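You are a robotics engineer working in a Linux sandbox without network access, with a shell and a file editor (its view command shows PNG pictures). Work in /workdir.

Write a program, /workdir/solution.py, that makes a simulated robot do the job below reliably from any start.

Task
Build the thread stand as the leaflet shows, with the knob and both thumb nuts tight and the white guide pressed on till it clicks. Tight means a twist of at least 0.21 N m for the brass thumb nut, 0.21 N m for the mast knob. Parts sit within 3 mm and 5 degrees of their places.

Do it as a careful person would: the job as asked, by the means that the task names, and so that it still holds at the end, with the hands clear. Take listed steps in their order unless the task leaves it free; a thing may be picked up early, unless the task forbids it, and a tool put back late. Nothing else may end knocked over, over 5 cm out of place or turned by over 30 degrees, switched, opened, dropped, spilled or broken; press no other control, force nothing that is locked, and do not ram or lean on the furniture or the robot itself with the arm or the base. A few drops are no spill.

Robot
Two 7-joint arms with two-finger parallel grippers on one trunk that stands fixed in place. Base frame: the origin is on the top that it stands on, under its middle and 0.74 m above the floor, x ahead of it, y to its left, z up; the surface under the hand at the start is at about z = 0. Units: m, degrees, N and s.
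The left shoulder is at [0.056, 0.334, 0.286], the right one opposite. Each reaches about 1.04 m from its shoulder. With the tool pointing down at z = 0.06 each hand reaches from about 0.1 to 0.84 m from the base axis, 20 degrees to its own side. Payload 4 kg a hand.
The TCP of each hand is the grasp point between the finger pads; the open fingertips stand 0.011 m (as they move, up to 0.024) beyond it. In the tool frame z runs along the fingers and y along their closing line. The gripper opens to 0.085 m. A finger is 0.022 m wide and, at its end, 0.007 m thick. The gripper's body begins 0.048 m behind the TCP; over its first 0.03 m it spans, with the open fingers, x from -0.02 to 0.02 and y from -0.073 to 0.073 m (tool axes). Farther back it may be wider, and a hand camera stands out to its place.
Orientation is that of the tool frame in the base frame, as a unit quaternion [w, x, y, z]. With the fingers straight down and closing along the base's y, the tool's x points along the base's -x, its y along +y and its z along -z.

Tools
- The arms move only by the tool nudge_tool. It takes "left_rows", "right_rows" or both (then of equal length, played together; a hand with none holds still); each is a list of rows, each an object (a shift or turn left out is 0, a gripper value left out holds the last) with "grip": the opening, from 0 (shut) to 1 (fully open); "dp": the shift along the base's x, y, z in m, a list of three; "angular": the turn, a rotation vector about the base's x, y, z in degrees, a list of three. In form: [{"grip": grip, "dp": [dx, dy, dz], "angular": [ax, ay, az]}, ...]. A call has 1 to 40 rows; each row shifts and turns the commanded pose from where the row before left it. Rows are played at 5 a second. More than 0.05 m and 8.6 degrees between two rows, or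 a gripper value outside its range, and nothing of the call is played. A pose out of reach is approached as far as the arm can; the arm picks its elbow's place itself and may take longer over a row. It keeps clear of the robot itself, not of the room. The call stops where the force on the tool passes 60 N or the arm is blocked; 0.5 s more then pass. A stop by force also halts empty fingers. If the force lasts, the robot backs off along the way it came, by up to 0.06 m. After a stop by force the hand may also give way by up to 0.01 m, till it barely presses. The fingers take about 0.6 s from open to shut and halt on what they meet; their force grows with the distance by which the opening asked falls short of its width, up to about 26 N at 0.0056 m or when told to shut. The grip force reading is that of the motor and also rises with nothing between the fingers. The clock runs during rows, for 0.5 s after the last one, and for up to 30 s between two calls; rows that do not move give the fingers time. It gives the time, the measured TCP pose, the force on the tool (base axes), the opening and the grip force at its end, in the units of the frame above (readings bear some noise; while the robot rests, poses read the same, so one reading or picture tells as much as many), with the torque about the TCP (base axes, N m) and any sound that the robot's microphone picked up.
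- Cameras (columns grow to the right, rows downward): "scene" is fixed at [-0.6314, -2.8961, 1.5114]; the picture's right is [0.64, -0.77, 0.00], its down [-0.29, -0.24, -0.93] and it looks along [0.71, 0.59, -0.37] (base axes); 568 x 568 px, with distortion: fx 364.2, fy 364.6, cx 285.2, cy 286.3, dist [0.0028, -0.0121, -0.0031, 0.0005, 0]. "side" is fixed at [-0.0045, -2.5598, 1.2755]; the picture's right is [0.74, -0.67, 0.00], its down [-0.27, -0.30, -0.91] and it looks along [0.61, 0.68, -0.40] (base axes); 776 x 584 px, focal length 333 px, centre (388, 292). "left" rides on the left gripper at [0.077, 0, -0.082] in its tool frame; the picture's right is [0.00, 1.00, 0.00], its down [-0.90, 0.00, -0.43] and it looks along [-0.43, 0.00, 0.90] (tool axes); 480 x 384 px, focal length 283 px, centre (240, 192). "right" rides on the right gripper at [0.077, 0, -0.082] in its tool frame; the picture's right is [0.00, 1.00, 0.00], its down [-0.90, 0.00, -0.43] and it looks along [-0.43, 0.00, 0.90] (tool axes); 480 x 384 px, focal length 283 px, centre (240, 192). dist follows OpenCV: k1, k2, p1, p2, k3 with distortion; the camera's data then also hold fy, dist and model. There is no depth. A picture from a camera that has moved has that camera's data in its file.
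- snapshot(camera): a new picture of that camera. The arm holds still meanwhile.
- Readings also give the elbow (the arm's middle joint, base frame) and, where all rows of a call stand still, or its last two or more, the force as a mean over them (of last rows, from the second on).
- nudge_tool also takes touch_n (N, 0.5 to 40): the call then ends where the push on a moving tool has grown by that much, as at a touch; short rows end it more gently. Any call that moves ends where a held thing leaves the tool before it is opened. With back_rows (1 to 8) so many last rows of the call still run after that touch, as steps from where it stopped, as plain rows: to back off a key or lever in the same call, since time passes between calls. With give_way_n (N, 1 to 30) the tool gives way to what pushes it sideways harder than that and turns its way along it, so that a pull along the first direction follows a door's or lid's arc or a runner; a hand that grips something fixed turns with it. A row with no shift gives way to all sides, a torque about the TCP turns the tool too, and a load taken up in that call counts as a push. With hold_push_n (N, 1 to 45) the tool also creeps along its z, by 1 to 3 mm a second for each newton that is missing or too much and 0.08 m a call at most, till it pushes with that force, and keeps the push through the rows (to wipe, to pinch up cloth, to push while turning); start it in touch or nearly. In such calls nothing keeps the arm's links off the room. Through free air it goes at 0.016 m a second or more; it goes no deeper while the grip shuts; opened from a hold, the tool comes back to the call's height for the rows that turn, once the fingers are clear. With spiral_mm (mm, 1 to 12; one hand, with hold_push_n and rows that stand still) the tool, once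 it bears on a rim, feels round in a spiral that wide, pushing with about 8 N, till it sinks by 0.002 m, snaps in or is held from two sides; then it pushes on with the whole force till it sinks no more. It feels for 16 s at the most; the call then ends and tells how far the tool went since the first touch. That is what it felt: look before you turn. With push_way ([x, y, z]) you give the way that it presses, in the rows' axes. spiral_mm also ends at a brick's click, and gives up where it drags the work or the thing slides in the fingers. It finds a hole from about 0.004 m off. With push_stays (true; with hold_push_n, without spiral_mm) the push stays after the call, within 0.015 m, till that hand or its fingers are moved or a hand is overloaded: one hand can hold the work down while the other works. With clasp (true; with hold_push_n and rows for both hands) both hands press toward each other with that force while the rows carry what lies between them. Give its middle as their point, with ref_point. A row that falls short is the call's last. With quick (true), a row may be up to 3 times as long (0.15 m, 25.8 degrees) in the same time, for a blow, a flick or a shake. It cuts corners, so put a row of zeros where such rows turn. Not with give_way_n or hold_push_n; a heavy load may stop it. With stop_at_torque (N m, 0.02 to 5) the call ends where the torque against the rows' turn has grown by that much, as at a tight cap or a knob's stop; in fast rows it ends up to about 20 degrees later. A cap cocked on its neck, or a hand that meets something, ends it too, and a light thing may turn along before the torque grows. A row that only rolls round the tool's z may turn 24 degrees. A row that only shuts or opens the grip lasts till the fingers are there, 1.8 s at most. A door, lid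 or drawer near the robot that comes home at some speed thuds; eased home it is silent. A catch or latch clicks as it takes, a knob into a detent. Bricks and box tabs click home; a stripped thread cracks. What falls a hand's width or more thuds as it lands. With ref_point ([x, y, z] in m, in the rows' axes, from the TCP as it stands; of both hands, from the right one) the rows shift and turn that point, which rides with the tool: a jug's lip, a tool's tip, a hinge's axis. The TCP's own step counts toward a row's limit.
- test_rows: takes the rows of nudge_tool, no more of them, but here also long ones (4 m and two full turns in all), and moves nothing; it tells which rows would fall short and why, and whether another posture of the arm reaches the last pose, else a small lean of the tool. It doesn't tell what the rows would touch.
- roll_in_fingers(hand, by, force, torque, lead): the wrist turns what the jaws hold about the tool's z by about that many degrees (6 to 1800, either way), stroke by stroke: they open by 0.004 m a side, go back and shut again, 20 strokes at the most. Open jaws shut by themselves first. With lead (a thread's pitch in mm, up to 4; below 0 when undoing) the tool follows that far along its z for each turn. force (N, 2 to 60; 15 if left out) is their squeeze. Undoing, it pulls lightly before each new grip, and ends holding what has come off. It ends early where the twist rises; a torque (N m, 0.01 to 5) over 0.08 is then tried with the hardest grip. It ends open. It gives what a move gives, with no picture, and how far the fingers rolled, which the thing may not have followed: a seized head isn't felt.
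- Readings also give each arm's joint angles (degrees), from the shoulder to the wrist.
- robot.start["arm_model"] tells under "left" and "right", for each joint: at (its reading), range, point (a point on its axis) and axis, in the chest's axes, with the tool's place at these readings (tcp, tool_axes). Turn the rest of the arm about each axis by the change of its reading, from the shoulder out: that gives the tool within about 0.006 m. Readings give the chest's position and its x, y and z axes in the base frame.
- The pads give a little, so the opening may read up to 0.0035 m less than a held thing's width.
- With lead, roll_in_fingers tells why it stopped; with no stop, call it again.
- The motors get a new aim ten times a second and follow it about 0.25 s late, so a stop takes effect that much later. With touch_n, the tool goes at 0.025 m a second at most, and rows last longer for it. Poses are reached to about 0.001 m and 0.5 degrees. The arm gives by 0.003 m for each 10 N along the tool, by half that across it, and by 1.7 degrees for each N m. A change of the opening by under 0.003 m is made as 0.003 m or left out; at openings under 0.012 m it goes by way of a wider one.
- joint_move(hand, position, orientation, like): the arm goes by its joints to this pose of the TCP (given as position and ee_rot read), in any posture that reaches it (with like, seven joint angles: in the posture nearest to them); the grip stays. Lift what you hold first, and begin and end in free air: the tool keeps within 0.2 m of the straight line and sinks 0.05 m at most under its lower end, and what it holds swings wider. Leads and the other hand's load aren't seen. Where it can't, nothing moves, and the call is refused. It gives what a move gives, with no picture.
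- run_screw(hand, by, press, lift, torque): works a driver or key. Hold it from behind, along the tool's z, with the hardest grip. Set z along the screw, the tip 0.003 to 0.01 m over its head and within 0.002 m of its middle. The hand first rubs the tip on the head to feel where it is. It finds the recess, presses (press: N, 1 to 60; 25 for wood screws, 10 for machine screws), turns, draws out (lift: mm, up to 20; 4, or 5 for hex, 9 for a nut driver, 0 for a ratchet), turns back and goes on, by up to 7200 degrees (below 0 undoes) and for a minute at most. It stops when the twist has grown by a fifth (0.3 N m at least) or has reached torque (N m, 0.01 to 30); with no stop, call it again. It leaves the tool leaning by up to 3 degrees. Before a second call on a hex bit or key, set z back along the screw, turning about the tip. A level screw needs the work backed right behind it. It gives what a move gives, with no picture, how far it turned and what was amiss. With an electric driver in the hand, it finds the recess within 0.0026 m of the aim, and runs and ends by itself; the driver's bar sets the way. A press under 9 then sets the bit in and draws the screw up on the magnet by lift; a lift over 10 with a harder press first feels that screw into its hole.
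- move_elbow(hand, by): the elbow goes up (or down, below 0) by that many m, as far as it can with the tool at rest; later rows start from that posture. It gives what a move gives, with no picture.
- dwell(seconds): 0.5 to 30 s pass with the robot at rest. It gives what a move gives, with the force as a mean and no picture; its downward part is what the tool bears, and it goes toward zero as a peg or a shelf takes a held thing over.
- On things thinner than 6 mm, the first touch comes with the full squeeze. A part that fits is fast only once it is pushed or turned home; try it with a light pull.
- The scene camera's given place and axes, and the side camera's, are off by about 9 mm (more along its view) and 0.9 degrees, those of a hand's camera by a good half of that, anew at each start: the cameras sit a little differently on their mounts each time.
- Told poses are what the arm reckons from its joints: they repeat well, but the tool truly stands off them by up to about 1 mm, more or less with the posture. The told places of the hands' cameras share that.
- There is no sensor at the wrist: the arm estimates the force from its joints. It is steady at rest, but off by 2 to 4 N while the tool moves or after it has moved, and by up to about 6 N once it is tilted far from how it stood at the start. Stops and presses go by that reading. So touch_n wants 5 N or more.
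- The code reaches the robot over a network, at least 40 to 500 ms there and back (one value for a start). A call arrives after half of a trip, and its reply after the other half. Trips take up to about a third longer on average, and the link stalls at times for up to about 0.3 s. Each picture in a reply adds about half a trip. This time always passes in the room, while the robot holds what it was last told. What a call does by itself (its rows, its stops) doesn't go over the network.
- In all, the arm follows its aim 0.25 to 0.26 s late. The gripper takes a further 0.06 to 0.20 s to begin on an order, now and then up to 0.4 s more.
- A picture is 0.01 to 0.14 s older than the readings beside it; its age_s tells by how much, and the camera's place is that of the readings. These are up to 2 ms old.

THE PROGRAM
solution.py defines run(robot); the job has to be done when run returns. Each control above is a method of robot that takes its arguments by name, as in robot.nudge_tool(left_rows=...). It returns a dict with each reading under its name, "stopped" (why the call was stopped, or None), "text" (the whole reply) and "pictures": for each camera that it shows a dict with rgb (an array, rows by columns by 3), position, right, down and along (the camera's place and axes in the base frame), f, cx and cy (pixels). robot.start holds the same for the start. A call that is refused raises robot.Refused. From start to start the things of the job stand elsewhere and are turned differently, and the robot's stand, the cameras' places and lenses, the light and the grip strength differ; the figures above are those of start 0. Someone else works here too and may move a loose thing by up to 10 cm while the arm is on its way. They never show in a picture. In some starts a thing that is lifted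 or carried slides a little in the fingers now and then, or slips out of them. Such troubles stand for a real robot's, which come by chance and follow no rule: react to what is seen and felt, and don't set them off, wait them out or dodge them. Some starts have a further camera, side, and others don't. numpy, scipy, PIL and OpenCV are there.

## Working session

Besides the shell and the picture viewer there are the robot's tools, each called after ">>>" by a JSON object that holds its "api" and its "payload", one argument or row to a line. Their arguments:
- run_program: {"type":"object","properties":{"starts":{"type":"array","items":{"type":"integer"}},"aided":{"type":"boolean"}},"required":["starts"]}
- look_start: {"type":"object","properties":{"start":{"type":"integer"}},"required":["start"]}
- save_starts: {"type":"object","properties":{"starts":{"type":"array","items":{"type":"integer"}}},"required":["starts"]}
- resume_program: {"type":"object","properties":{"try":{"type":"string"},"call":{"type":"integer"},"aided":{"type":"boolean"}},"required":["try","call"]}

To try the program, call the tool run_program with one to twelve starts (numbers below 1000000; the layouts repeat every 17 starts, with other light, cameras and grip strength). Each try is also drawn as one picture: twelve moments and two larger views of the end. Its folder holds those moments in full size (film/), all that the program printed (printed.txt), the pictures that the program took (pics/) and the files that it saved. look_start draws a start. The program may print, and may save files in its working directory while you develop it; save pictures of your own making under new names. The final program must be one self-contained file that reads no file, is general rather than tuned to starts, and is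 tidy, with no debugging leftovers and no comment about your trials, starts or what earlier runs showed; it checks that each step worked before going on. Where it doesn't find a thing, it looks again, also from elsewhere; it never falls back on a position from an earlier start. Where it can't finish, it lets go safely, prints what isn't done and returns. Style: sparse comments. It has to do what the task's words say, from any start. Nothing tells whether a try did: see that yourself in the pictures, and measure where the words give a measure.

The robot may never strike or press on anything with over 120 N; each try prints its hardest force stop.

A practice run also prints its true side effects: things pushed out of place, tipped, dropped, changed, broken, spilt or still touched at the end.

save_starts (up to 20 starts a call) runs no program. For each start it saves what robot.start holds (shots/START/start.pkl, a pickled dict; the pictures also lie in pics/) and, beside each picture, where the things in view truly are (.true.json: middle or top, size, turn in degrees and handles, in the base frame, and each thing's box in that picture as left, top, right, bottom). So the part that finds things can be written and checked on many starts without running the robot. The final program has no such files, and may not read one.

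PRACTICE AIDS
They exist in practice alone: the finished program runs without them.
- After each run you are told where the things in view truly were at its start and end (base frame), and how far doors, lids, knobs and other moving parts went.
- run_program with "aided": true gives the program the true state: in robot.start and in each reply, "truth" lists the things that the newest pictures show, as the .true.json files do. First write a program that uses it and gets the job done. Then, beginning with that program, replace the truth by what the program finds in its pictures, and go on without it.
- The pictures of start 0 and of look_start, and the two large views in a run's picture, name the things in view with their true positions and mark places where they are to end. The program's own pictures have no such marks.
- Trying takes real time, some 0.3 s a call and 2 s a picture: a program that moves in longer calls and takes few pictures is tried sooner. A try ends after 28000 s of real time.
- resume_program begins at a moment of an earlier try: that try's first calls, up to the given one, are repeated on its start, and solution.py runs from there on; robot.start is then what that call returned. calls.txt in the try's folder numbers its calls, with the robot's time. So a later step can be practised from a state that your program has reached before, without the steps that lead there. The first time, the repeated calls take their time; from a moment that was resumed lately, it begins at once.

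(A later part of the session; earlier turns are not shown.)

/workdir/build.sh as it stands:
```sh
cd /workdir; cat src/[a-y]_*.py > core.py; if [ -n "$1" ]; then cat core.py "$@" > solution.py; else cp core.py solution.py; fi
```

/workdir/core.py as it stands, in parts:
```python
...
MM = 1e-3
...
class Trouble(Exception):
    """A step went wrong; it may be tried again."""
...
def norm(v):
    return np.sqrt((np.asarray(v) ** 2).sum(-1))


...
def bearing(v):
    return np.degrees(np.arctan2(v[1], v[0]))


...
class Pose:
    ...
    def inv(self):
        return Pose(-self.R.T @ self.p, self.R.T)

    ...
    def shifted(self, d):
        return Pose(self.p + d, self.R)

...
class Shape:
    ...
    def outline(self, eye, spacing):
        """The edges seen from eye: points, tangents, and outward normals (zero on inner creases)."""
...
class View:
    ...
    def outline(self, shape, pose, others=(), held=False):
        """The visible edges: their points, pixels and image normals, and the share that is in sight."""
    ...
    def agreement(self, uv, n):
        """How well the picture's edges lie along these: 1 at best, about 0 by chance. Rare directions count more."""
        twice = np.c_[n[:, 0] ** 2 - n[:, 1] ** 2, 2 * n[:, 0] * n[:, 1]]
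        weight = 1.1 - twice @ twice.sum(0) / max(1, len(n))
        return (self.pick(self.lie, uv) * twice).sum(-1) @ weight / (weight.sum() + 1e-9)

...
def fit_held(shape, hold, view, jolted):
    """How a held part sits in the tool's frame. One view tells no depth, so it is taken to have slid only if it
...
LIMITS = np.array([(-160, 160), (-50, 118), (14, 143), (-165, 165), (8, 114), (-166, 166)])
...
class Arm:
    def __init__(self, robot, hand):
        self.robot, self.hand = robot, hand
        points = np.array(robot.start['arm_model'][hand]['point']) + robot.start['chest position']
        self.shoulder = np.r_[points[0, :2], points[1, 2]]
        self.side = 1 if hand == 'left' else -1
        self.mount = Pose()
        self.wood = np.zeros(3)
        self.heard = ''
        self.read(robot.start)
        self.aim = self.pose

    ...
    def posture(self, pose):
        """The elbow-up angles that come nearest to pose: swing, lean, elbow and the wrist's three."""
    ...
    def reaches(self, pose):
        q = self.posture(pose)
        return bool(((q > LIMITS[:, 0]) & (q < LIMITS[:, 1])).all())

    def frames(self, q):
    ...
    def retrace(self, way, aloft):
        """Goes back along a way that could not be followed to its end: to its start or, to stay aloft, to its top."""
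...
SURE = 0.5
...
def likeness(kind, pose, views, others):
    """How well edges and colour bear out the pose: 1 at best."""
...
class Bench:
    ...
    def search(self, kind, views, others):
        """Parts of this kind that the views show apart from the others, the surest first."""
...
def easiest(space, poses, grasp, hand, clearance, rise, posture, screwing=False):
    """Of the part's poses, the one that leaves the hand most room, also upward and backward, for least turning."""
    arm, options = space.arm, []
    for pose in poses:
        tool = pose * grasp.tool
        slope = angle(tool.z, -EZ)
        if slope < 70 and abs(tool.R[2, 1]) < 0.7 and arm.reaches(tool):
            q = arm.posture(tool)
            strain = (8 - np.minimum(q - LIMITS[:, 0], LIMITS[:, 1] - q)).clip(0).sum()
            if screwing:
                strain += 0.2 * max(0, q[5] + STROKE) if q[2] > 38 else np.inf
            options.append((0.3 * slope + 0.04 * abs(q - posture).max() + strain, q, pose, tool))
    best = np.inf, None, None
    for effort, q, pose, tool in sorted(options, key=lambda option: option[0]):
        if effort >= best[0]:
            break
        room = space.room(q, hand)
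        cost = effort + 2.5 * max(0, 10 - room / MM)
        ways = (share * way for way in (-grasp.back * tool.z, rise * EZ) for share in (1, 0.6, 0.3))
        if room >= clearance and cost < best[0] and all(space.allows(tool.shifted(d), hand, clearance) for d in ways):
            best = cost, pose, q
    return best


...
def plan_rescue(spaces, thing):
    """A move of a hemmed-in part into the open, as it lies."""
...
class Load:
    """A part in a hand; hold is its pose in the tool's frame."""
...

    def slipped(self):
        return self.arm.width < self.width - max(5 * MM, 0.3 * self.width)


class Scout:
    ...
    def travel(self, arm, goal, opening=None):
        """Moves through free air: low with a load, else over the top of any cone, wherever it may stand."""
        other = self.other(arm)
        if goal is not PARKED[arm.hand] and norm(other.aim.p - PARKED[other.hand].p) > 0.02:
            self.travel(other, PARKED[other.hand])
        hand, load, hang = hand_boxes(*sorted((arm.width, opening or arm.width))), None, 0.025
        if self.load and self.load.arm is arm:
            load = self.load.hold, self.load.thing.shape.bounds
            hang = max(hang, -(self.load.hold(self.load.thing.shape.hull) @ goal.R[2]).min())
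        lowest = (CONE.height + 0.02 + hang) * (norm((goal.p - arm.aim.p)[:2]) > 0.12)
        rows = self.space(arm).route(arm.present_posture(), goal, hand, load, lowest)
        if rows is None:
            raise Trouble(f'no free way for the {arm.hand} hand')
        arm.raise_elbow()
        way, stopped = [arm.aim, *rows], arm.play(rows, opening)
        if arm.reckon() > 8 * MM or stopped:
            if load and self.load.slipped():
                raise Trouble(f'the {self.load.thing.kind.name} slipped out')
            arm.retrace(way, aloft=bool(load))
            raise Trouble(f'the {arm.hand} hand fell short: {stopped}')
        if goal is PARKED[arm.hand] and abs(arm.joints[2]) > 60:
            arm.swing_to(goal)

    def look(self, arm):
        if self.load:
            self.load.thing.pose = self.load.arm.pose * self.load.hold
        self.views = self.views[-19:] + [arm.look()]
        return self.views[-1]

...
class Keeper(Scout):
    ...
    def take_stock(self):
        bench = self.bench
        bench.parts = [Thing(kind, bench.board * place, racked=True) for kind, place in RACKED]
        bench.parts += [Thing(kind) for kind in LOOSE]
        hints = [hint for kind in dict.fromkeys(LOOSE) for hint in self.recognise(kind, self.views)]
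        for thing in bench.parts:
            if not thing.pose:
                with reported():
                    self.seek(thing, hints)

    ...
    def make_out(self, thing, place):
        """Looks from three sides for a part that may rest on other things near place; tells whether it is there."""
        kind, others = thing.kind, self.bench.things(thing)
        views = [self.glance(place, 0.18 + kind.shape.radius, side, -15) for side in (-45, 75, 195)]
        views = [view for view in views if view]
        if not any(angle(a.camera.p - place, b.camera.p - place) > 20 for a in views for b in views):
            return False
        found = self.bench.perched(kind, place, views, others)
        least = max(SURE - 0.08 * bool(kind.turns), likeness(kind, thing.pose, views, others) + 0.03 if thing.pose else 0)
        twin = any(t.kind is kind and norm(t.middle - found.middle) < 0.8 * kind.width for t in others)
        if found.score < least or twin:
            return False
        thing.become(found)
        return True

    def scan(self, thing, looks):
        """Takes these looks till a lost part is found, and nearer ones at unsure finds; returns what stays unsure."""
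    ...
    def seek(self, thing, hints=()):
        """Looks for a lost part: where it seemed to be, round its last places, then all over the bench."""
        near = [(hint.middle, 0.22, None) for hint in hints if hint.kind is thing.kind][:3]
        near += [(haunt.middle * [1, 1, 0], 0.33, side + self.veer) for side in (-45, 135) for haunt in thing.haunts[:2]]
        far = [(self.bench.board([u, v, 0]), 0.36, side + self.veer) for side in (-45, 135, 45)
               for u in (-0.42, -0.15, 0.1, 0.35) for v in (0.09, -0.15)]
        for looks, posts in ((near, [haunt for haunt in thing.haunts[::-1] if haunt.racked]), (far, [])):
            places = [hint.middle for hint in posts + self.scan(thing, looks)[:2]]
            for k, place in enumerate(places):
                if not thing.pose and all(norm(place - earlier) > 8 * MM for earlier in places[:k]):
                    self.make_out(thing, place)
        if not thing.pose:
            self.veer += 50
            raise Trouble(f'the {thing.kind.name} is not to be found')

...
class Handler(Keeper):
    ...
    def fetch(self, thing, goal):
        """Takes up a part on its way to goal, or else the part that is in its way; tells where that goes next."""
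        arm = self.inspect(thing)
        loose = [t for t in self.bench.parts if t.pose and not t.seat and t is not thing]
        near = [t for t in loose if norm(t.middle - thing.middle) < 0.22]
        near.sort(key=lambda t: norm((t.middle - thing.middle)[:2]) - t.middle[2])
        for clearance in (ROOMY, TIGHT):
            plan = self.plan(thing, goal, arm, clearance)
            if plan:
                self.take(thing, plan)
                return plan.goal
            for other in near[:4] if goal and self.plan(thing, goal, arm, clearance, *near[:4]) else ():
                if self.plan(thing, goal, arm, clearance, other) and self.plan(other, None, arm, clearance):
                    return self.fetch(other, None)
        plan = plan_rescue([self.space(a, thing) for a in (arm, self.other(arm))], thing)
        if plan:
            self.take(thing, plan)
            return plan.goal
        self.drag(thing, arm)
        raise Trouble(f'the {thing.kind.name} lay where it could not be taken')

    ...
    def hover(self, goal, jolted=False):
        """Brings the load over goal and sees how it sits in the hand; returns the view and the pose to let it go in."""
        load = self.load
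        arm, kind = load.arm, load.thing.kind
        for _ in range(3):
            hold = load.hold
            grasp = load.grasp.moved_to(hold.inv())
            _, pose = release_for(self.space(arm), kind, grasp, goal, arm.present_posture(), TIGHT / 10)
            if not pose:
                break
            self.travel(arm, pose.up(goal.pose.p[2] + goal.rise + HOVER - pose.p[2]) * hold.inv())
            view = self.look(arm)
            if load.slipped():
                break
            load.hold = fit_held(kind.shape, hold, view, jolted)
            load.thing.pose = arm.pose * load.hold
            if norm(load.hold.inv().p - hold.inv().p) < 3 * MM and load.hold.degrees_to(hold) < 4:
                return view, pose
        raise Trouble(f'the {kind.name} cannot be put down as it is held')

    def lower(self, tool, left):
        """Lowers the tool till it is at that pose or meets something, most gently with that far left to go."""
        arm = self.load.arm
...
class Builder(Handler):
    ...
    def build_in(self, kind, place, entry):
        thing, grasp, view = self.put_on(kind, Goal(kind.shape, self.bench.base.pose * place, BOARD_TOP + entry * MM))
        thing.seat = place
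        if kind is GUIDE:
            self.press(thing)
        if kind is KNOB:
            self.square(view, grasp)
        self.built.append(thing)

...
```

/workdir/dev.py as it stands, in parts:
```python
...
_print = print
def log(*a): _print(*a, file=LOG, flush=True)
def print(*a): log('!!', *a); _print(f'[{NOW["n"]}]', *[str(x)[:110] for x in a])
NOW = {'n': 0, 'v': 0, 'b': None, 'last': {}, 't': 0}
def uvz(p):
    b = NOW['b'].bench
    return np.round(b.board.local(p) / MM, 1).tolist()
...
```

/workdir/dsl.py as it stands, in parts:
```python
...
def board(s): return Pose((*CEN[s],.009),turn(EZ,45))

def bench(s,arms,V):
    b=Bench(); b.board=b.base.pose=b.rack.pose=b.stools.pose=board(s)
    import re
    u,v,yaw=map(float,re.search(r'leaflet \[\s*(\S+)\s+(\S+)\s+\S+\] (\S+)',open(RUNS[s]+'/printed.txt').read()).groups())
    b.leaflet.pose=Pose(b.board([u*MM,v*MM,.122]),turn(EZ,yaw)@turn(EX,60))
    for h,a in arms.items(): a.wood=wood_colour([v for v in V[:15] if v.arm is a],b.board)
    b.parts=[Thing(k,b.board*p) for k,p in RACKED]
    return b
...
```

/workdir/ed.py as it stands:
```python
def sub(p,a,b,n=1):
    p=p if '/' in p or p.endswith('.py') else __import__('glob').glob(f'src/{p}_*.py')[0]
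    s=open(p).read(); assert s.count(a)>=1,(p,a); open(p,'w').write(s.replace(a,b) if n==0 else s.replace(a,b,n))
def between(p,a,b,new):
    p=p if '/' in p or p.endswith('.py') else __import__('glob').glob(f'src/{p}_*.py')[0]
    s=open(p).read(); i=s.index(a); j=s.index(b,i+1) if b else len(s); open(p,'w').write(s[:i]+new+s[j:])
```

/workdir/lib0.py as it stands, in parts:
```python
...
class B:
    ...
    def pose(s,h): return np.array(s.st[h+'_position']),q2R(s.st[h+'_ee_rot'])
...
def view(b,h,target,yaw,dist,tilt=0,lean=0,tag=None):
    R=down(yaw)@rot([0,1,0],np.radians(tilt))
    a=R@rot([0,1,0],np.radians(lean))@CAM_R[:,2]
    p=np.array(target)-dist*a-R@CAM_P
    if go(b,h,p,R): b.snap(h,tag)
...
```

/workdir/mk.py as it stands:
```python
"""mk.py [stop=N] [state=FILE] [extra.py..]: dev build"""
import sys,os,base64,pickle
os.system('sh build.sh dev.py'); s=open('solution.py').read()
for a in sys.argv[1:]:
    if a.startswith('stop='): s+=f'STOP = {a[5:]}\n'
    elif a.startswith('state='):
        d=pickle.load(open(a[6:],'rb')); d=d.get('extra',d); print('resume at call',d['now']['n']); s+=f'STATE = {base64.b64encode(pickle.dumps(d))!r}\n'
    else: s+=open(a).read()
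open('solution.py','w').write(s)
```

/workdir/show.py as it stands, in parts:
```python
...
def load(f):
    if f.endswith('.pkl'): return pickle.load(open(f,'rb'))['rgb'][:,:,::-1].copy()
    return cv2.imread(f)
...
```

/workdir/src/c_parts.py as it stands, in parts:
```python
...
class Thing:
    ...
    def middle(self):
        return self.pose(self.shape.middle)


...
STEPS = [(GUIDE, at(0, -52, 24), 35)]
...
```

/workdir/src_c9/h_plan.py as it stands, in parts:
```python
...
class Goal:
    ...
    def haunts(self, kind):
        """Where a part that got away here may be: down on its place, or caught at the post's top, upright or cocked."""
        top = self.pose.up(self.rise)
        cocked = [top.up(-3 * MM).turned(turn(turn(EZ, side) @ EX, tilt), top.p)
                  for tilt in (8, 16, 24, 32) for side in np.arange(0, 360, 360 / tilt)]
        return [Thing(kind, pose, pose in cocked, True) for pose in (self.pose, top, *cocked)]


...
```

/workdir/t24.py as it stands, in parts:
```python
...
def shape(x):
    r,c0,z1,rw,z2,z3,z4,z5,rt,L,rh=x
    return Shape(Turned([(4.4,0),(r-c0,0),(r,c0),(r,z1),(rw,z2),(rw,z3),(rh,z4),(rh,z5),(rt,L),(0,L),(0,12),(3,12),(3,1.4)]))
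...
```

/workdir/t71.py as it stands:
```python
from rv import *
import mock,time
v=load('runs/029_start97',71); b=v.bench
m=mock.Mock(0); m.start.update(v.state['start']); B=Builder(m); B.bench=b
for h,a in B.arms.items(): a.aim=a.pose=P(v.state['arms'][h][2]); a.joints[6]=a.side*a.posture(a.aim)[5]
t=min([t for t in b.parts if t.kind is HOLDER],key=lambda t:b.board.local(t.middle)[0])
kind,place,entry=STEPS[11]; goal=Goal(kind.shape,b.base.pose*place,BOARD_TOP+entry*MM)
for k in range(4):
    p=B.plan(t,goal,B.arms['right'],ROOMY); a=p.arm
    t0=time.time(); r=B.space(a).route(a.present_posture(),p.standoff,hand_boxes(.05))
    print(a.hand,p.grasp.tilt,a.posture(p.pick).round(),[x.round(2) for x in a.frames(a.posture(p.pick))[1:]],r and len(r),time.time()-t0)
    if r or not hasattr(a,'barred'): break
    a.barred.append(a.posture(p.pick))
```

View /workdir/v.png

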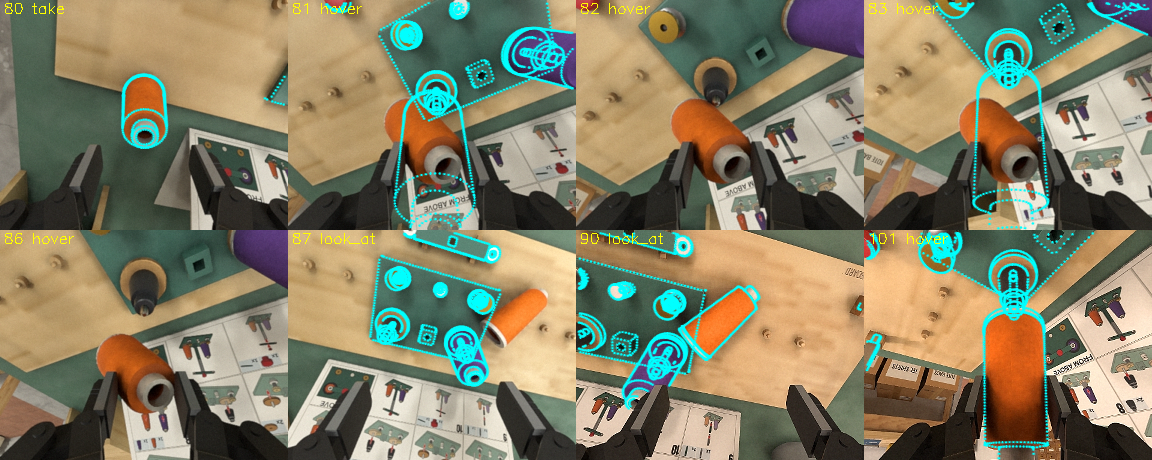

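```bash
cd /workdir && cat > t74.py <<'E'
import glob,re,collections,numpy as np
D=collections.defaultdict(list); odd=[]
for f in sorted(glob.glob('runs/02[1-9]_*/log.txt')+glob.glob('runs/03*/log.txt')):
    w0=None; kind=None; pp=-9
    for i,l in enumerate(open(f)):
        if l.startswith(' check'): kind=re.sub(r'(True|False|None|0) ','',l[8:].split('[')[0]).strip()
        if l.startswith(' pinpoint'): pp=i
        if l.startswith('   view'): v=l.split()[1]
        if l.startswith('   #'):
            w=float(re.search(r' w([-\d.]+)',l).group(1))
            if i==pp+2: w0=w
            if 'left the tool' in l and w>1: odd.append((f[5:16],l.split()[0],kind,w0,w,'LEFT'))
        if l.startswith(' fit_held') and w0:
            e=float(re.search(r' e([-\d.]+)',l).group(1)); D[kind].append((e,w0-w))
            if w0-w>1.5 or (e<.2 and 'cone' in kind): odd.append((f[5:16],v,kind,w0,w,e))
for k,x in D.items(): x=np.array(x); print(k,len(x),np.percentile(x[:,0],[0,3,10,50]).round(2),np.percentile(x[:,1],[50,97,100]).round(1))
for o in odd: print(*o)
E
python3 t74.py
```

```text
china guide 110 [0.28 0.34 0.4  0.58] [0.  0.  0.3]
tension disc 212 [0.47 0.55 0.59 0.66] [0.  0.4 1. ]
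tension spring 113 [0.38 0.44 0.48 0.61] [0.  0.5 1.2]
brass thumb nut 150 [0.49 0.59 0.62 0.72] [0.  0.5 1. ]
cork pad 101 [0.43 0.54 0.63 0.74] [0.  0.8 1.1]
cone holder 131 [0.29 0.52 0.58 0.68] [0.  3.5 6. ]
purple yarn cone 81 [0.21 0.33 0.48 0.7 ] [0.  3.7 5.3]
orange yarn cone 69 [0.   0.02 0.44 0.72] [0.  6.4 6.4]
green mast 54 [0.33 0.45 0.59 0.71] [0. 0. 0.]
silver mast 61 [0.29 0.45 0.56 0.63] [0. 0. 0.]
guide arm 44 [0.61 0.66 0.68 0.73] [0. 0. 0.]
mast knob 50 [0.48 0.52 0.55 0.6 ] [0.  0.2 0.5]
tension spring LOST | true 1 [0.67 0.67 0.67 0.67] [0. 0. 0.]
tension spring LOSTL | true 1 [0.42 0.42 0.42 0.42] [0.3 0.3 0.3]
021_start50 103 cone holder 32.8 29.5 0.66
021_start50 104 cone holder 32.8 29.5 0.71
024_start59 122 orange yarn cone 47.2 42.1 0.38
024_start59 123 orange yarn cone 47.2 42.5 0.45
024_start59 124 orange yarn cone 47.2 42.5 0.74
024_start59 125 orange yarn cone 47.2 42.5 0.77
027_start69 87 cone holder 31.6 26.4 0.29
027_start69 88 cone holder 31.6 26.0 0.29
027_start69 89 cone holder 31.6 25.6 0.73
027_start69 90 cone holder 31.6 25.6 0.74
027_start74 97 purple yarn cone 48.4 43.1 0.43
027_start74 98 purple yarn cone 48.4 43.1 0.69
027_start74 99 purple yarn cone 48.4 43.1 0.77
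028_start82 96 orange yarn cone 46.4 44.4 0.7
029_start91 #381 orange yarn cone 46.1 33.7 LEFT
029_start95 81 orange yarn cone 48.0 41.9 0.13
029_start95 82 orange yarn cone 48.0 41.9 0.1
029_start95 83 orange yarn cone 48.0 41.9 -0.0
029_start95 84 orange yarn cone 48.0 41.6 0.01
029_start95 85 orange yarn cone 48.0 41.6 0.02
029_start95 86 orange yarn cone 48.0 41.6 0.03
```

```bash
cd /workdir && export OMP_NUM_THREADS=1 && cat > e4.py <<'E'
from ed import *
sub('e','''        return bool(((q > LIMITS[:, 0]) & (q < LIMITS[:, 1])).all())
''','''        behind_trunk = self.side * (q[0] - bearing(-self.shoulder)) < 0
        return not behind_trunk and bool(((q > LIMITS[:, 0]) & (q < LIMITS[:, 1])).all())

    def shuns(self, q):
        """Whether posture q is like one that the arm has lately failed to get to."""
        return any((abs(q - missed) < [15, 15, 20, 30, 30, 40]).all() for missed in self.missed)
''')
sub('e','''        self.heard = ''
''','''        self.heard, self.missed = '', []
''')
sub('h','''        if slope < 70 and abs(tool.R[2, 1]) < 0.7 and arm.reaches(tool):
            q = arm.posture(tool)
''','''        if slope < 70 and abs(tool.R[2, 1]) < 0.7 and arm.reaches(tool) and not arm.shuns(q := arm.posture(tool)):
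''')
sub('i','''        if rows is None:
            raise''','''        if rows is None:
            arm.missed.append(arm.posture(goal))
            raise''')
sub('i','''            arm.retrace(way, aloft=bool(load))
''','''            if load and 'left the tool' in str(stopped):
                self.load.dangle()
            arm.missed.append(arm.posture(goal))
            arm.retrace(way, aloft=bool(load))
''')
sub('i','''
    def slipped(self):
        return self.arm.width < self.width - max(5 * MM, 0.3 * self.width)
''','''        self.crooked = False

    def slipped(self):
        return self.arm.width < self.width - max(5 * MM, 0.3 * self.width)

    def dangle(self):
        """Takes the part to hang from the fingertips in some unknown way."""
        self.crooked = True
        self.hold = self.grasp.tool.inv().shifted(-0.6 * self.thing.shape.radius * self.arm.pose.R[2])
        raise Trouble(f'the {self.thing.kind.name} hangs crooked')
''')
sub('k','''            if load.slipped():
                break
            load.hold = fit_held(kind.shape, hold, view, jolted)
            load.thing.pose = arm.pose * load.hold
''','''            if load.slipped():
                break
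            if load.crooked:
                return view, pose
            load.hold = fit_held(kind.shape, hold, view, jolted)
            load.thing.pose = arm.pose * load.hold
            _, *edges, _ = view.outline(kind.shape, load.thing.pose, held=True)
            if arm.width < load.width - 3 * MM and view.agreement(*edges) < 0.2:
                load.dangle()
''')
sub('k','''        plan = plan_rescue(''','''        if self.forgive():
            return self.fetch(thing, goal)
        plan = plan_rescue(''')
sub('i','''    def look(self, arm):''','''    def forgive(self):
        """Lets the arms try again the postures that they failed to get to; tells whether there were any."""
        count = sum(len(arm.missed) for arm in self.arms.values())
        for arm in self.arms.values():
            arm.missed = []
        return count > 0

    def look(self, arm):''')
sub('l','''        thing.seat = place
''','''        thing.seat = place
        self.forgive()
''')
between('j','        for looks, posts in','        if not thing.pose:\n            self.veer','''        perches = [np.minimum(haunt.middle, [9, 9, 9 if haunt.racked else 0.05]) for haunt in thing.haunts[::-1]
                   if haunt.racked or thing.kind.turns]
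        for looks, places in ((near, perches), (far, [])):
            places += [hint.middle for hint in self.scan(thing, looks)[:2]]
            for k, place in enumerate(places):
                if not thing.pose and all(norm(place - earlier) > 8 * MM for earlier in places[:k]):
                    self.make_out(thing, place)
''')
E
python3 e4.py; sh build.sh; python3 --version; sed -i 's/a.barred.append(a.posture(p.pick))/a.missed.append(a.posture(p.standoff))/; s/barred/missed/' t71.py; python3 t71.py; awk 'length>120{print FILENAME": "FNR}' src/*
```

```text
Python 3.13.15
left 105 [-80.  45.  95. -12.  39. -89.] [array([0.11, 0.04, 0.58]), array([ 0.15, -0.16,  0.34])] 25 0.05241560935974121
src/j_keep.py: 45
src/j_keep.py: 72
```

```bash
cd /workdir && export OMP_NUM_THREADS=1 && cat > e5.py <<'E'
from ed import *
between('j','        perches = [','        for looks, places','''        perches = [haunt.middle if haunt.racked else np.r_[haunt.middle[:2], 0.05]
                   for haunt in thing.haunts[::-1] if haunt.racked or thing.kind.turns]
''')
between('j','        least = max(SURE - 0.08','        twin =','''        known = likeness(kind, thing.pose, views, others) + 0.03 if thing.pose else 0
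''')
sub('j','if found.score < least or twin:','if found.score < max(known, 0.42 if kind.turns else SURE) or twin:')
sub('j',' 0.33, side + self.veer) for side in (-45, 135) for haunt in thing.haunts[:2]]',' 0.33, side + self.veer)\n                 for side in (-45, 135) for haunt in thing.haunts[:2]]')
E
python3 e5.py; sh build.sh; awk 'length>120{print FILENAME": "FNR}' src/*
cat > drop2.py <<'E'


# dev: forced drops of the long parts, late in the carry
del STEPS[:9]
DROP = {'rng': None, 'armed': False}
_bi = Builder.build_in
def build_in(self, kind, *a):
    if DROP['rng'] is None:
        DROP['rng'] = np.random.default_rng(int(abs(self.bench.board.p[0]) * 1e7) % 100000)
    DROP['armed'] = bool(kind.turns)
    _bi(self, kind, *a)
Builder.build_in = build_in
_play = Arm.play
def play(self, poses, opening=None, then=None, **o):
    b = NOW['b']
    if DROP['armed'] and b.load and b.load.thing.kind.turns and b.load.arm is self and traceback.extract_stack()[-2].name == 'travel':
        DROP['armed'] = False
        k = int(len(poses) * DROP['rng'].uniform(.35, .8))
        _play(self, [self.aim] + poses[:k], None, min(0.085, self.width + 0.012))
        log('DROP', b.load.thing.kind.name, k, uvz((self.pose * b.load.hold)(b.load.thing.shape.middle)))
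        _play(self, [self.aim], 0)
        return 'dropped'
    return _play(self, poses, opening, then, **o)
Arm.play = play
def print(*a):
    log('!!', *a)
    if NOW['b'].veer > 100: raise SystemExit
    if str(a[0]).startswith(('Stopped', 'The thread')): _print(str(a[0])[:70])
E
(timeout 550 python3 t26.py 12 1 9 2>&1 | tail -8 | cut -c1-200) & (timeout 550 python3 t26.py 13 16 5 2>&1 | tail -8| cut -c1-200); wait
python3 mk.py drop2.py
```

```text
    ~~~~~~~~~~~~~^^^^^^
  File "/workdir/core.py", line 1902, in set_down
    view, pose = self.hover(goal)
                 ~~~~~~~~~~^^^^^^
  File "/workdir/core.py", line 1882, in hover
    _, *edges, _ = view.outline(kind.shape, load.thing.pose, held=True)
                   ^^^^^^^^^^^^
AttributeError: 'V' object has no attribute 'outline'
    ~~~~~~~~~~~^^^^^^
  File "/workdir/core.py", line 2038, in insert
    view, pose = self.hover(goal, jolted=attempt > 0)
                 ~~~~~~~~~~^^^^^^^^^^^^^^^^^^^^^^^^^^
  File "/workdir/core.py", line 1882, in hover
    _, *edges, _ = view.outline(kind.shape, load.thing.pose, held=True)
                   ^^^^^^^^^^^^
AttributeError: 'V' object has no attribute 'outline'
```

```bash
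cd /workdir && export OMP_NUM_THREADS=1 && cat > e6.py <<'E'
from ed import *
between('k','            _, *edges, _ = view.outline(kind.shape, load','                load.dangle()','''            narrower = arm.width < load.width - 3 * MM
            if narrower and view.agreement(*view.outline(kind.shape, load.thing.pose, held=True)[1:3]) < 0.2:
''')
E
python3 e6.py; sh build.sh
(timeout 550 python3 t26.py 12 1 9 2>&1 | tail -8 | cut -c1-200) & (timeout 550 python3 t26.py 13 16 5 2>&1 | tail -8| cut -c1-200); wait; python3 mk.py drop2.py
```

```text
s 12 na guide:r120t60 D6(0s) cork pad:l88t15 e holder:l58t90>[-153 -120] D4(0s) D3(0s) e holder:l123t60 ver mast:l74t60>[ 269 -120] ver mast:l80t60 | robot 802s calls 301 cpu 71s
s 1 na guide:l58t90>[-152 -128] na guide:r114t60>[-160 -120] humb nut:r43t15>[-220 -100] cork pad:l63t0 cork pad:l101t45>[180  60] e holder:l132t60>[180  80] | robot 817s calls 326 cpu 56s
s 9 na guide:r84t90>[-132 -128] na guide:r116t60>[-140 -120] ver mast:l83t60>[269  20] humb nut:l61t30>[-140 -120] cork pad:l77t15 cork pad:l67t0 ver mast:l53t90>[-131 -120] ver mast:l91t60 | robot 84
s 13 na guide:r111t60>[-160 -120] humb nut:l49t15>[-160 -100] arn cone:l54t105>[-124 -200] arn cone:r59t60>[-160 -200] | robot 827s calls 320 cpu 56s
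s 16 na guide:l73t90>[-132 -128] na guide:r113t60>[-140 -120] ver mast:l77t45>[ 269 -120] humb nut:l66t30>[-160 -100] e holder:l55t90>[-153 -120] D3(0s) D3(0s) e holder:r126t60>[-160 -120] arn cone:l5
s 5 na guide:r72t90>[-152 -128] na guide:r115t60>[-160 -120] humb nut:r41t15>[-160 -100] ver mast:l75t60>[349  80] cork pad:l67t30 ver mast:l83t60 | robot 801s calls 317 cpu 70s
```

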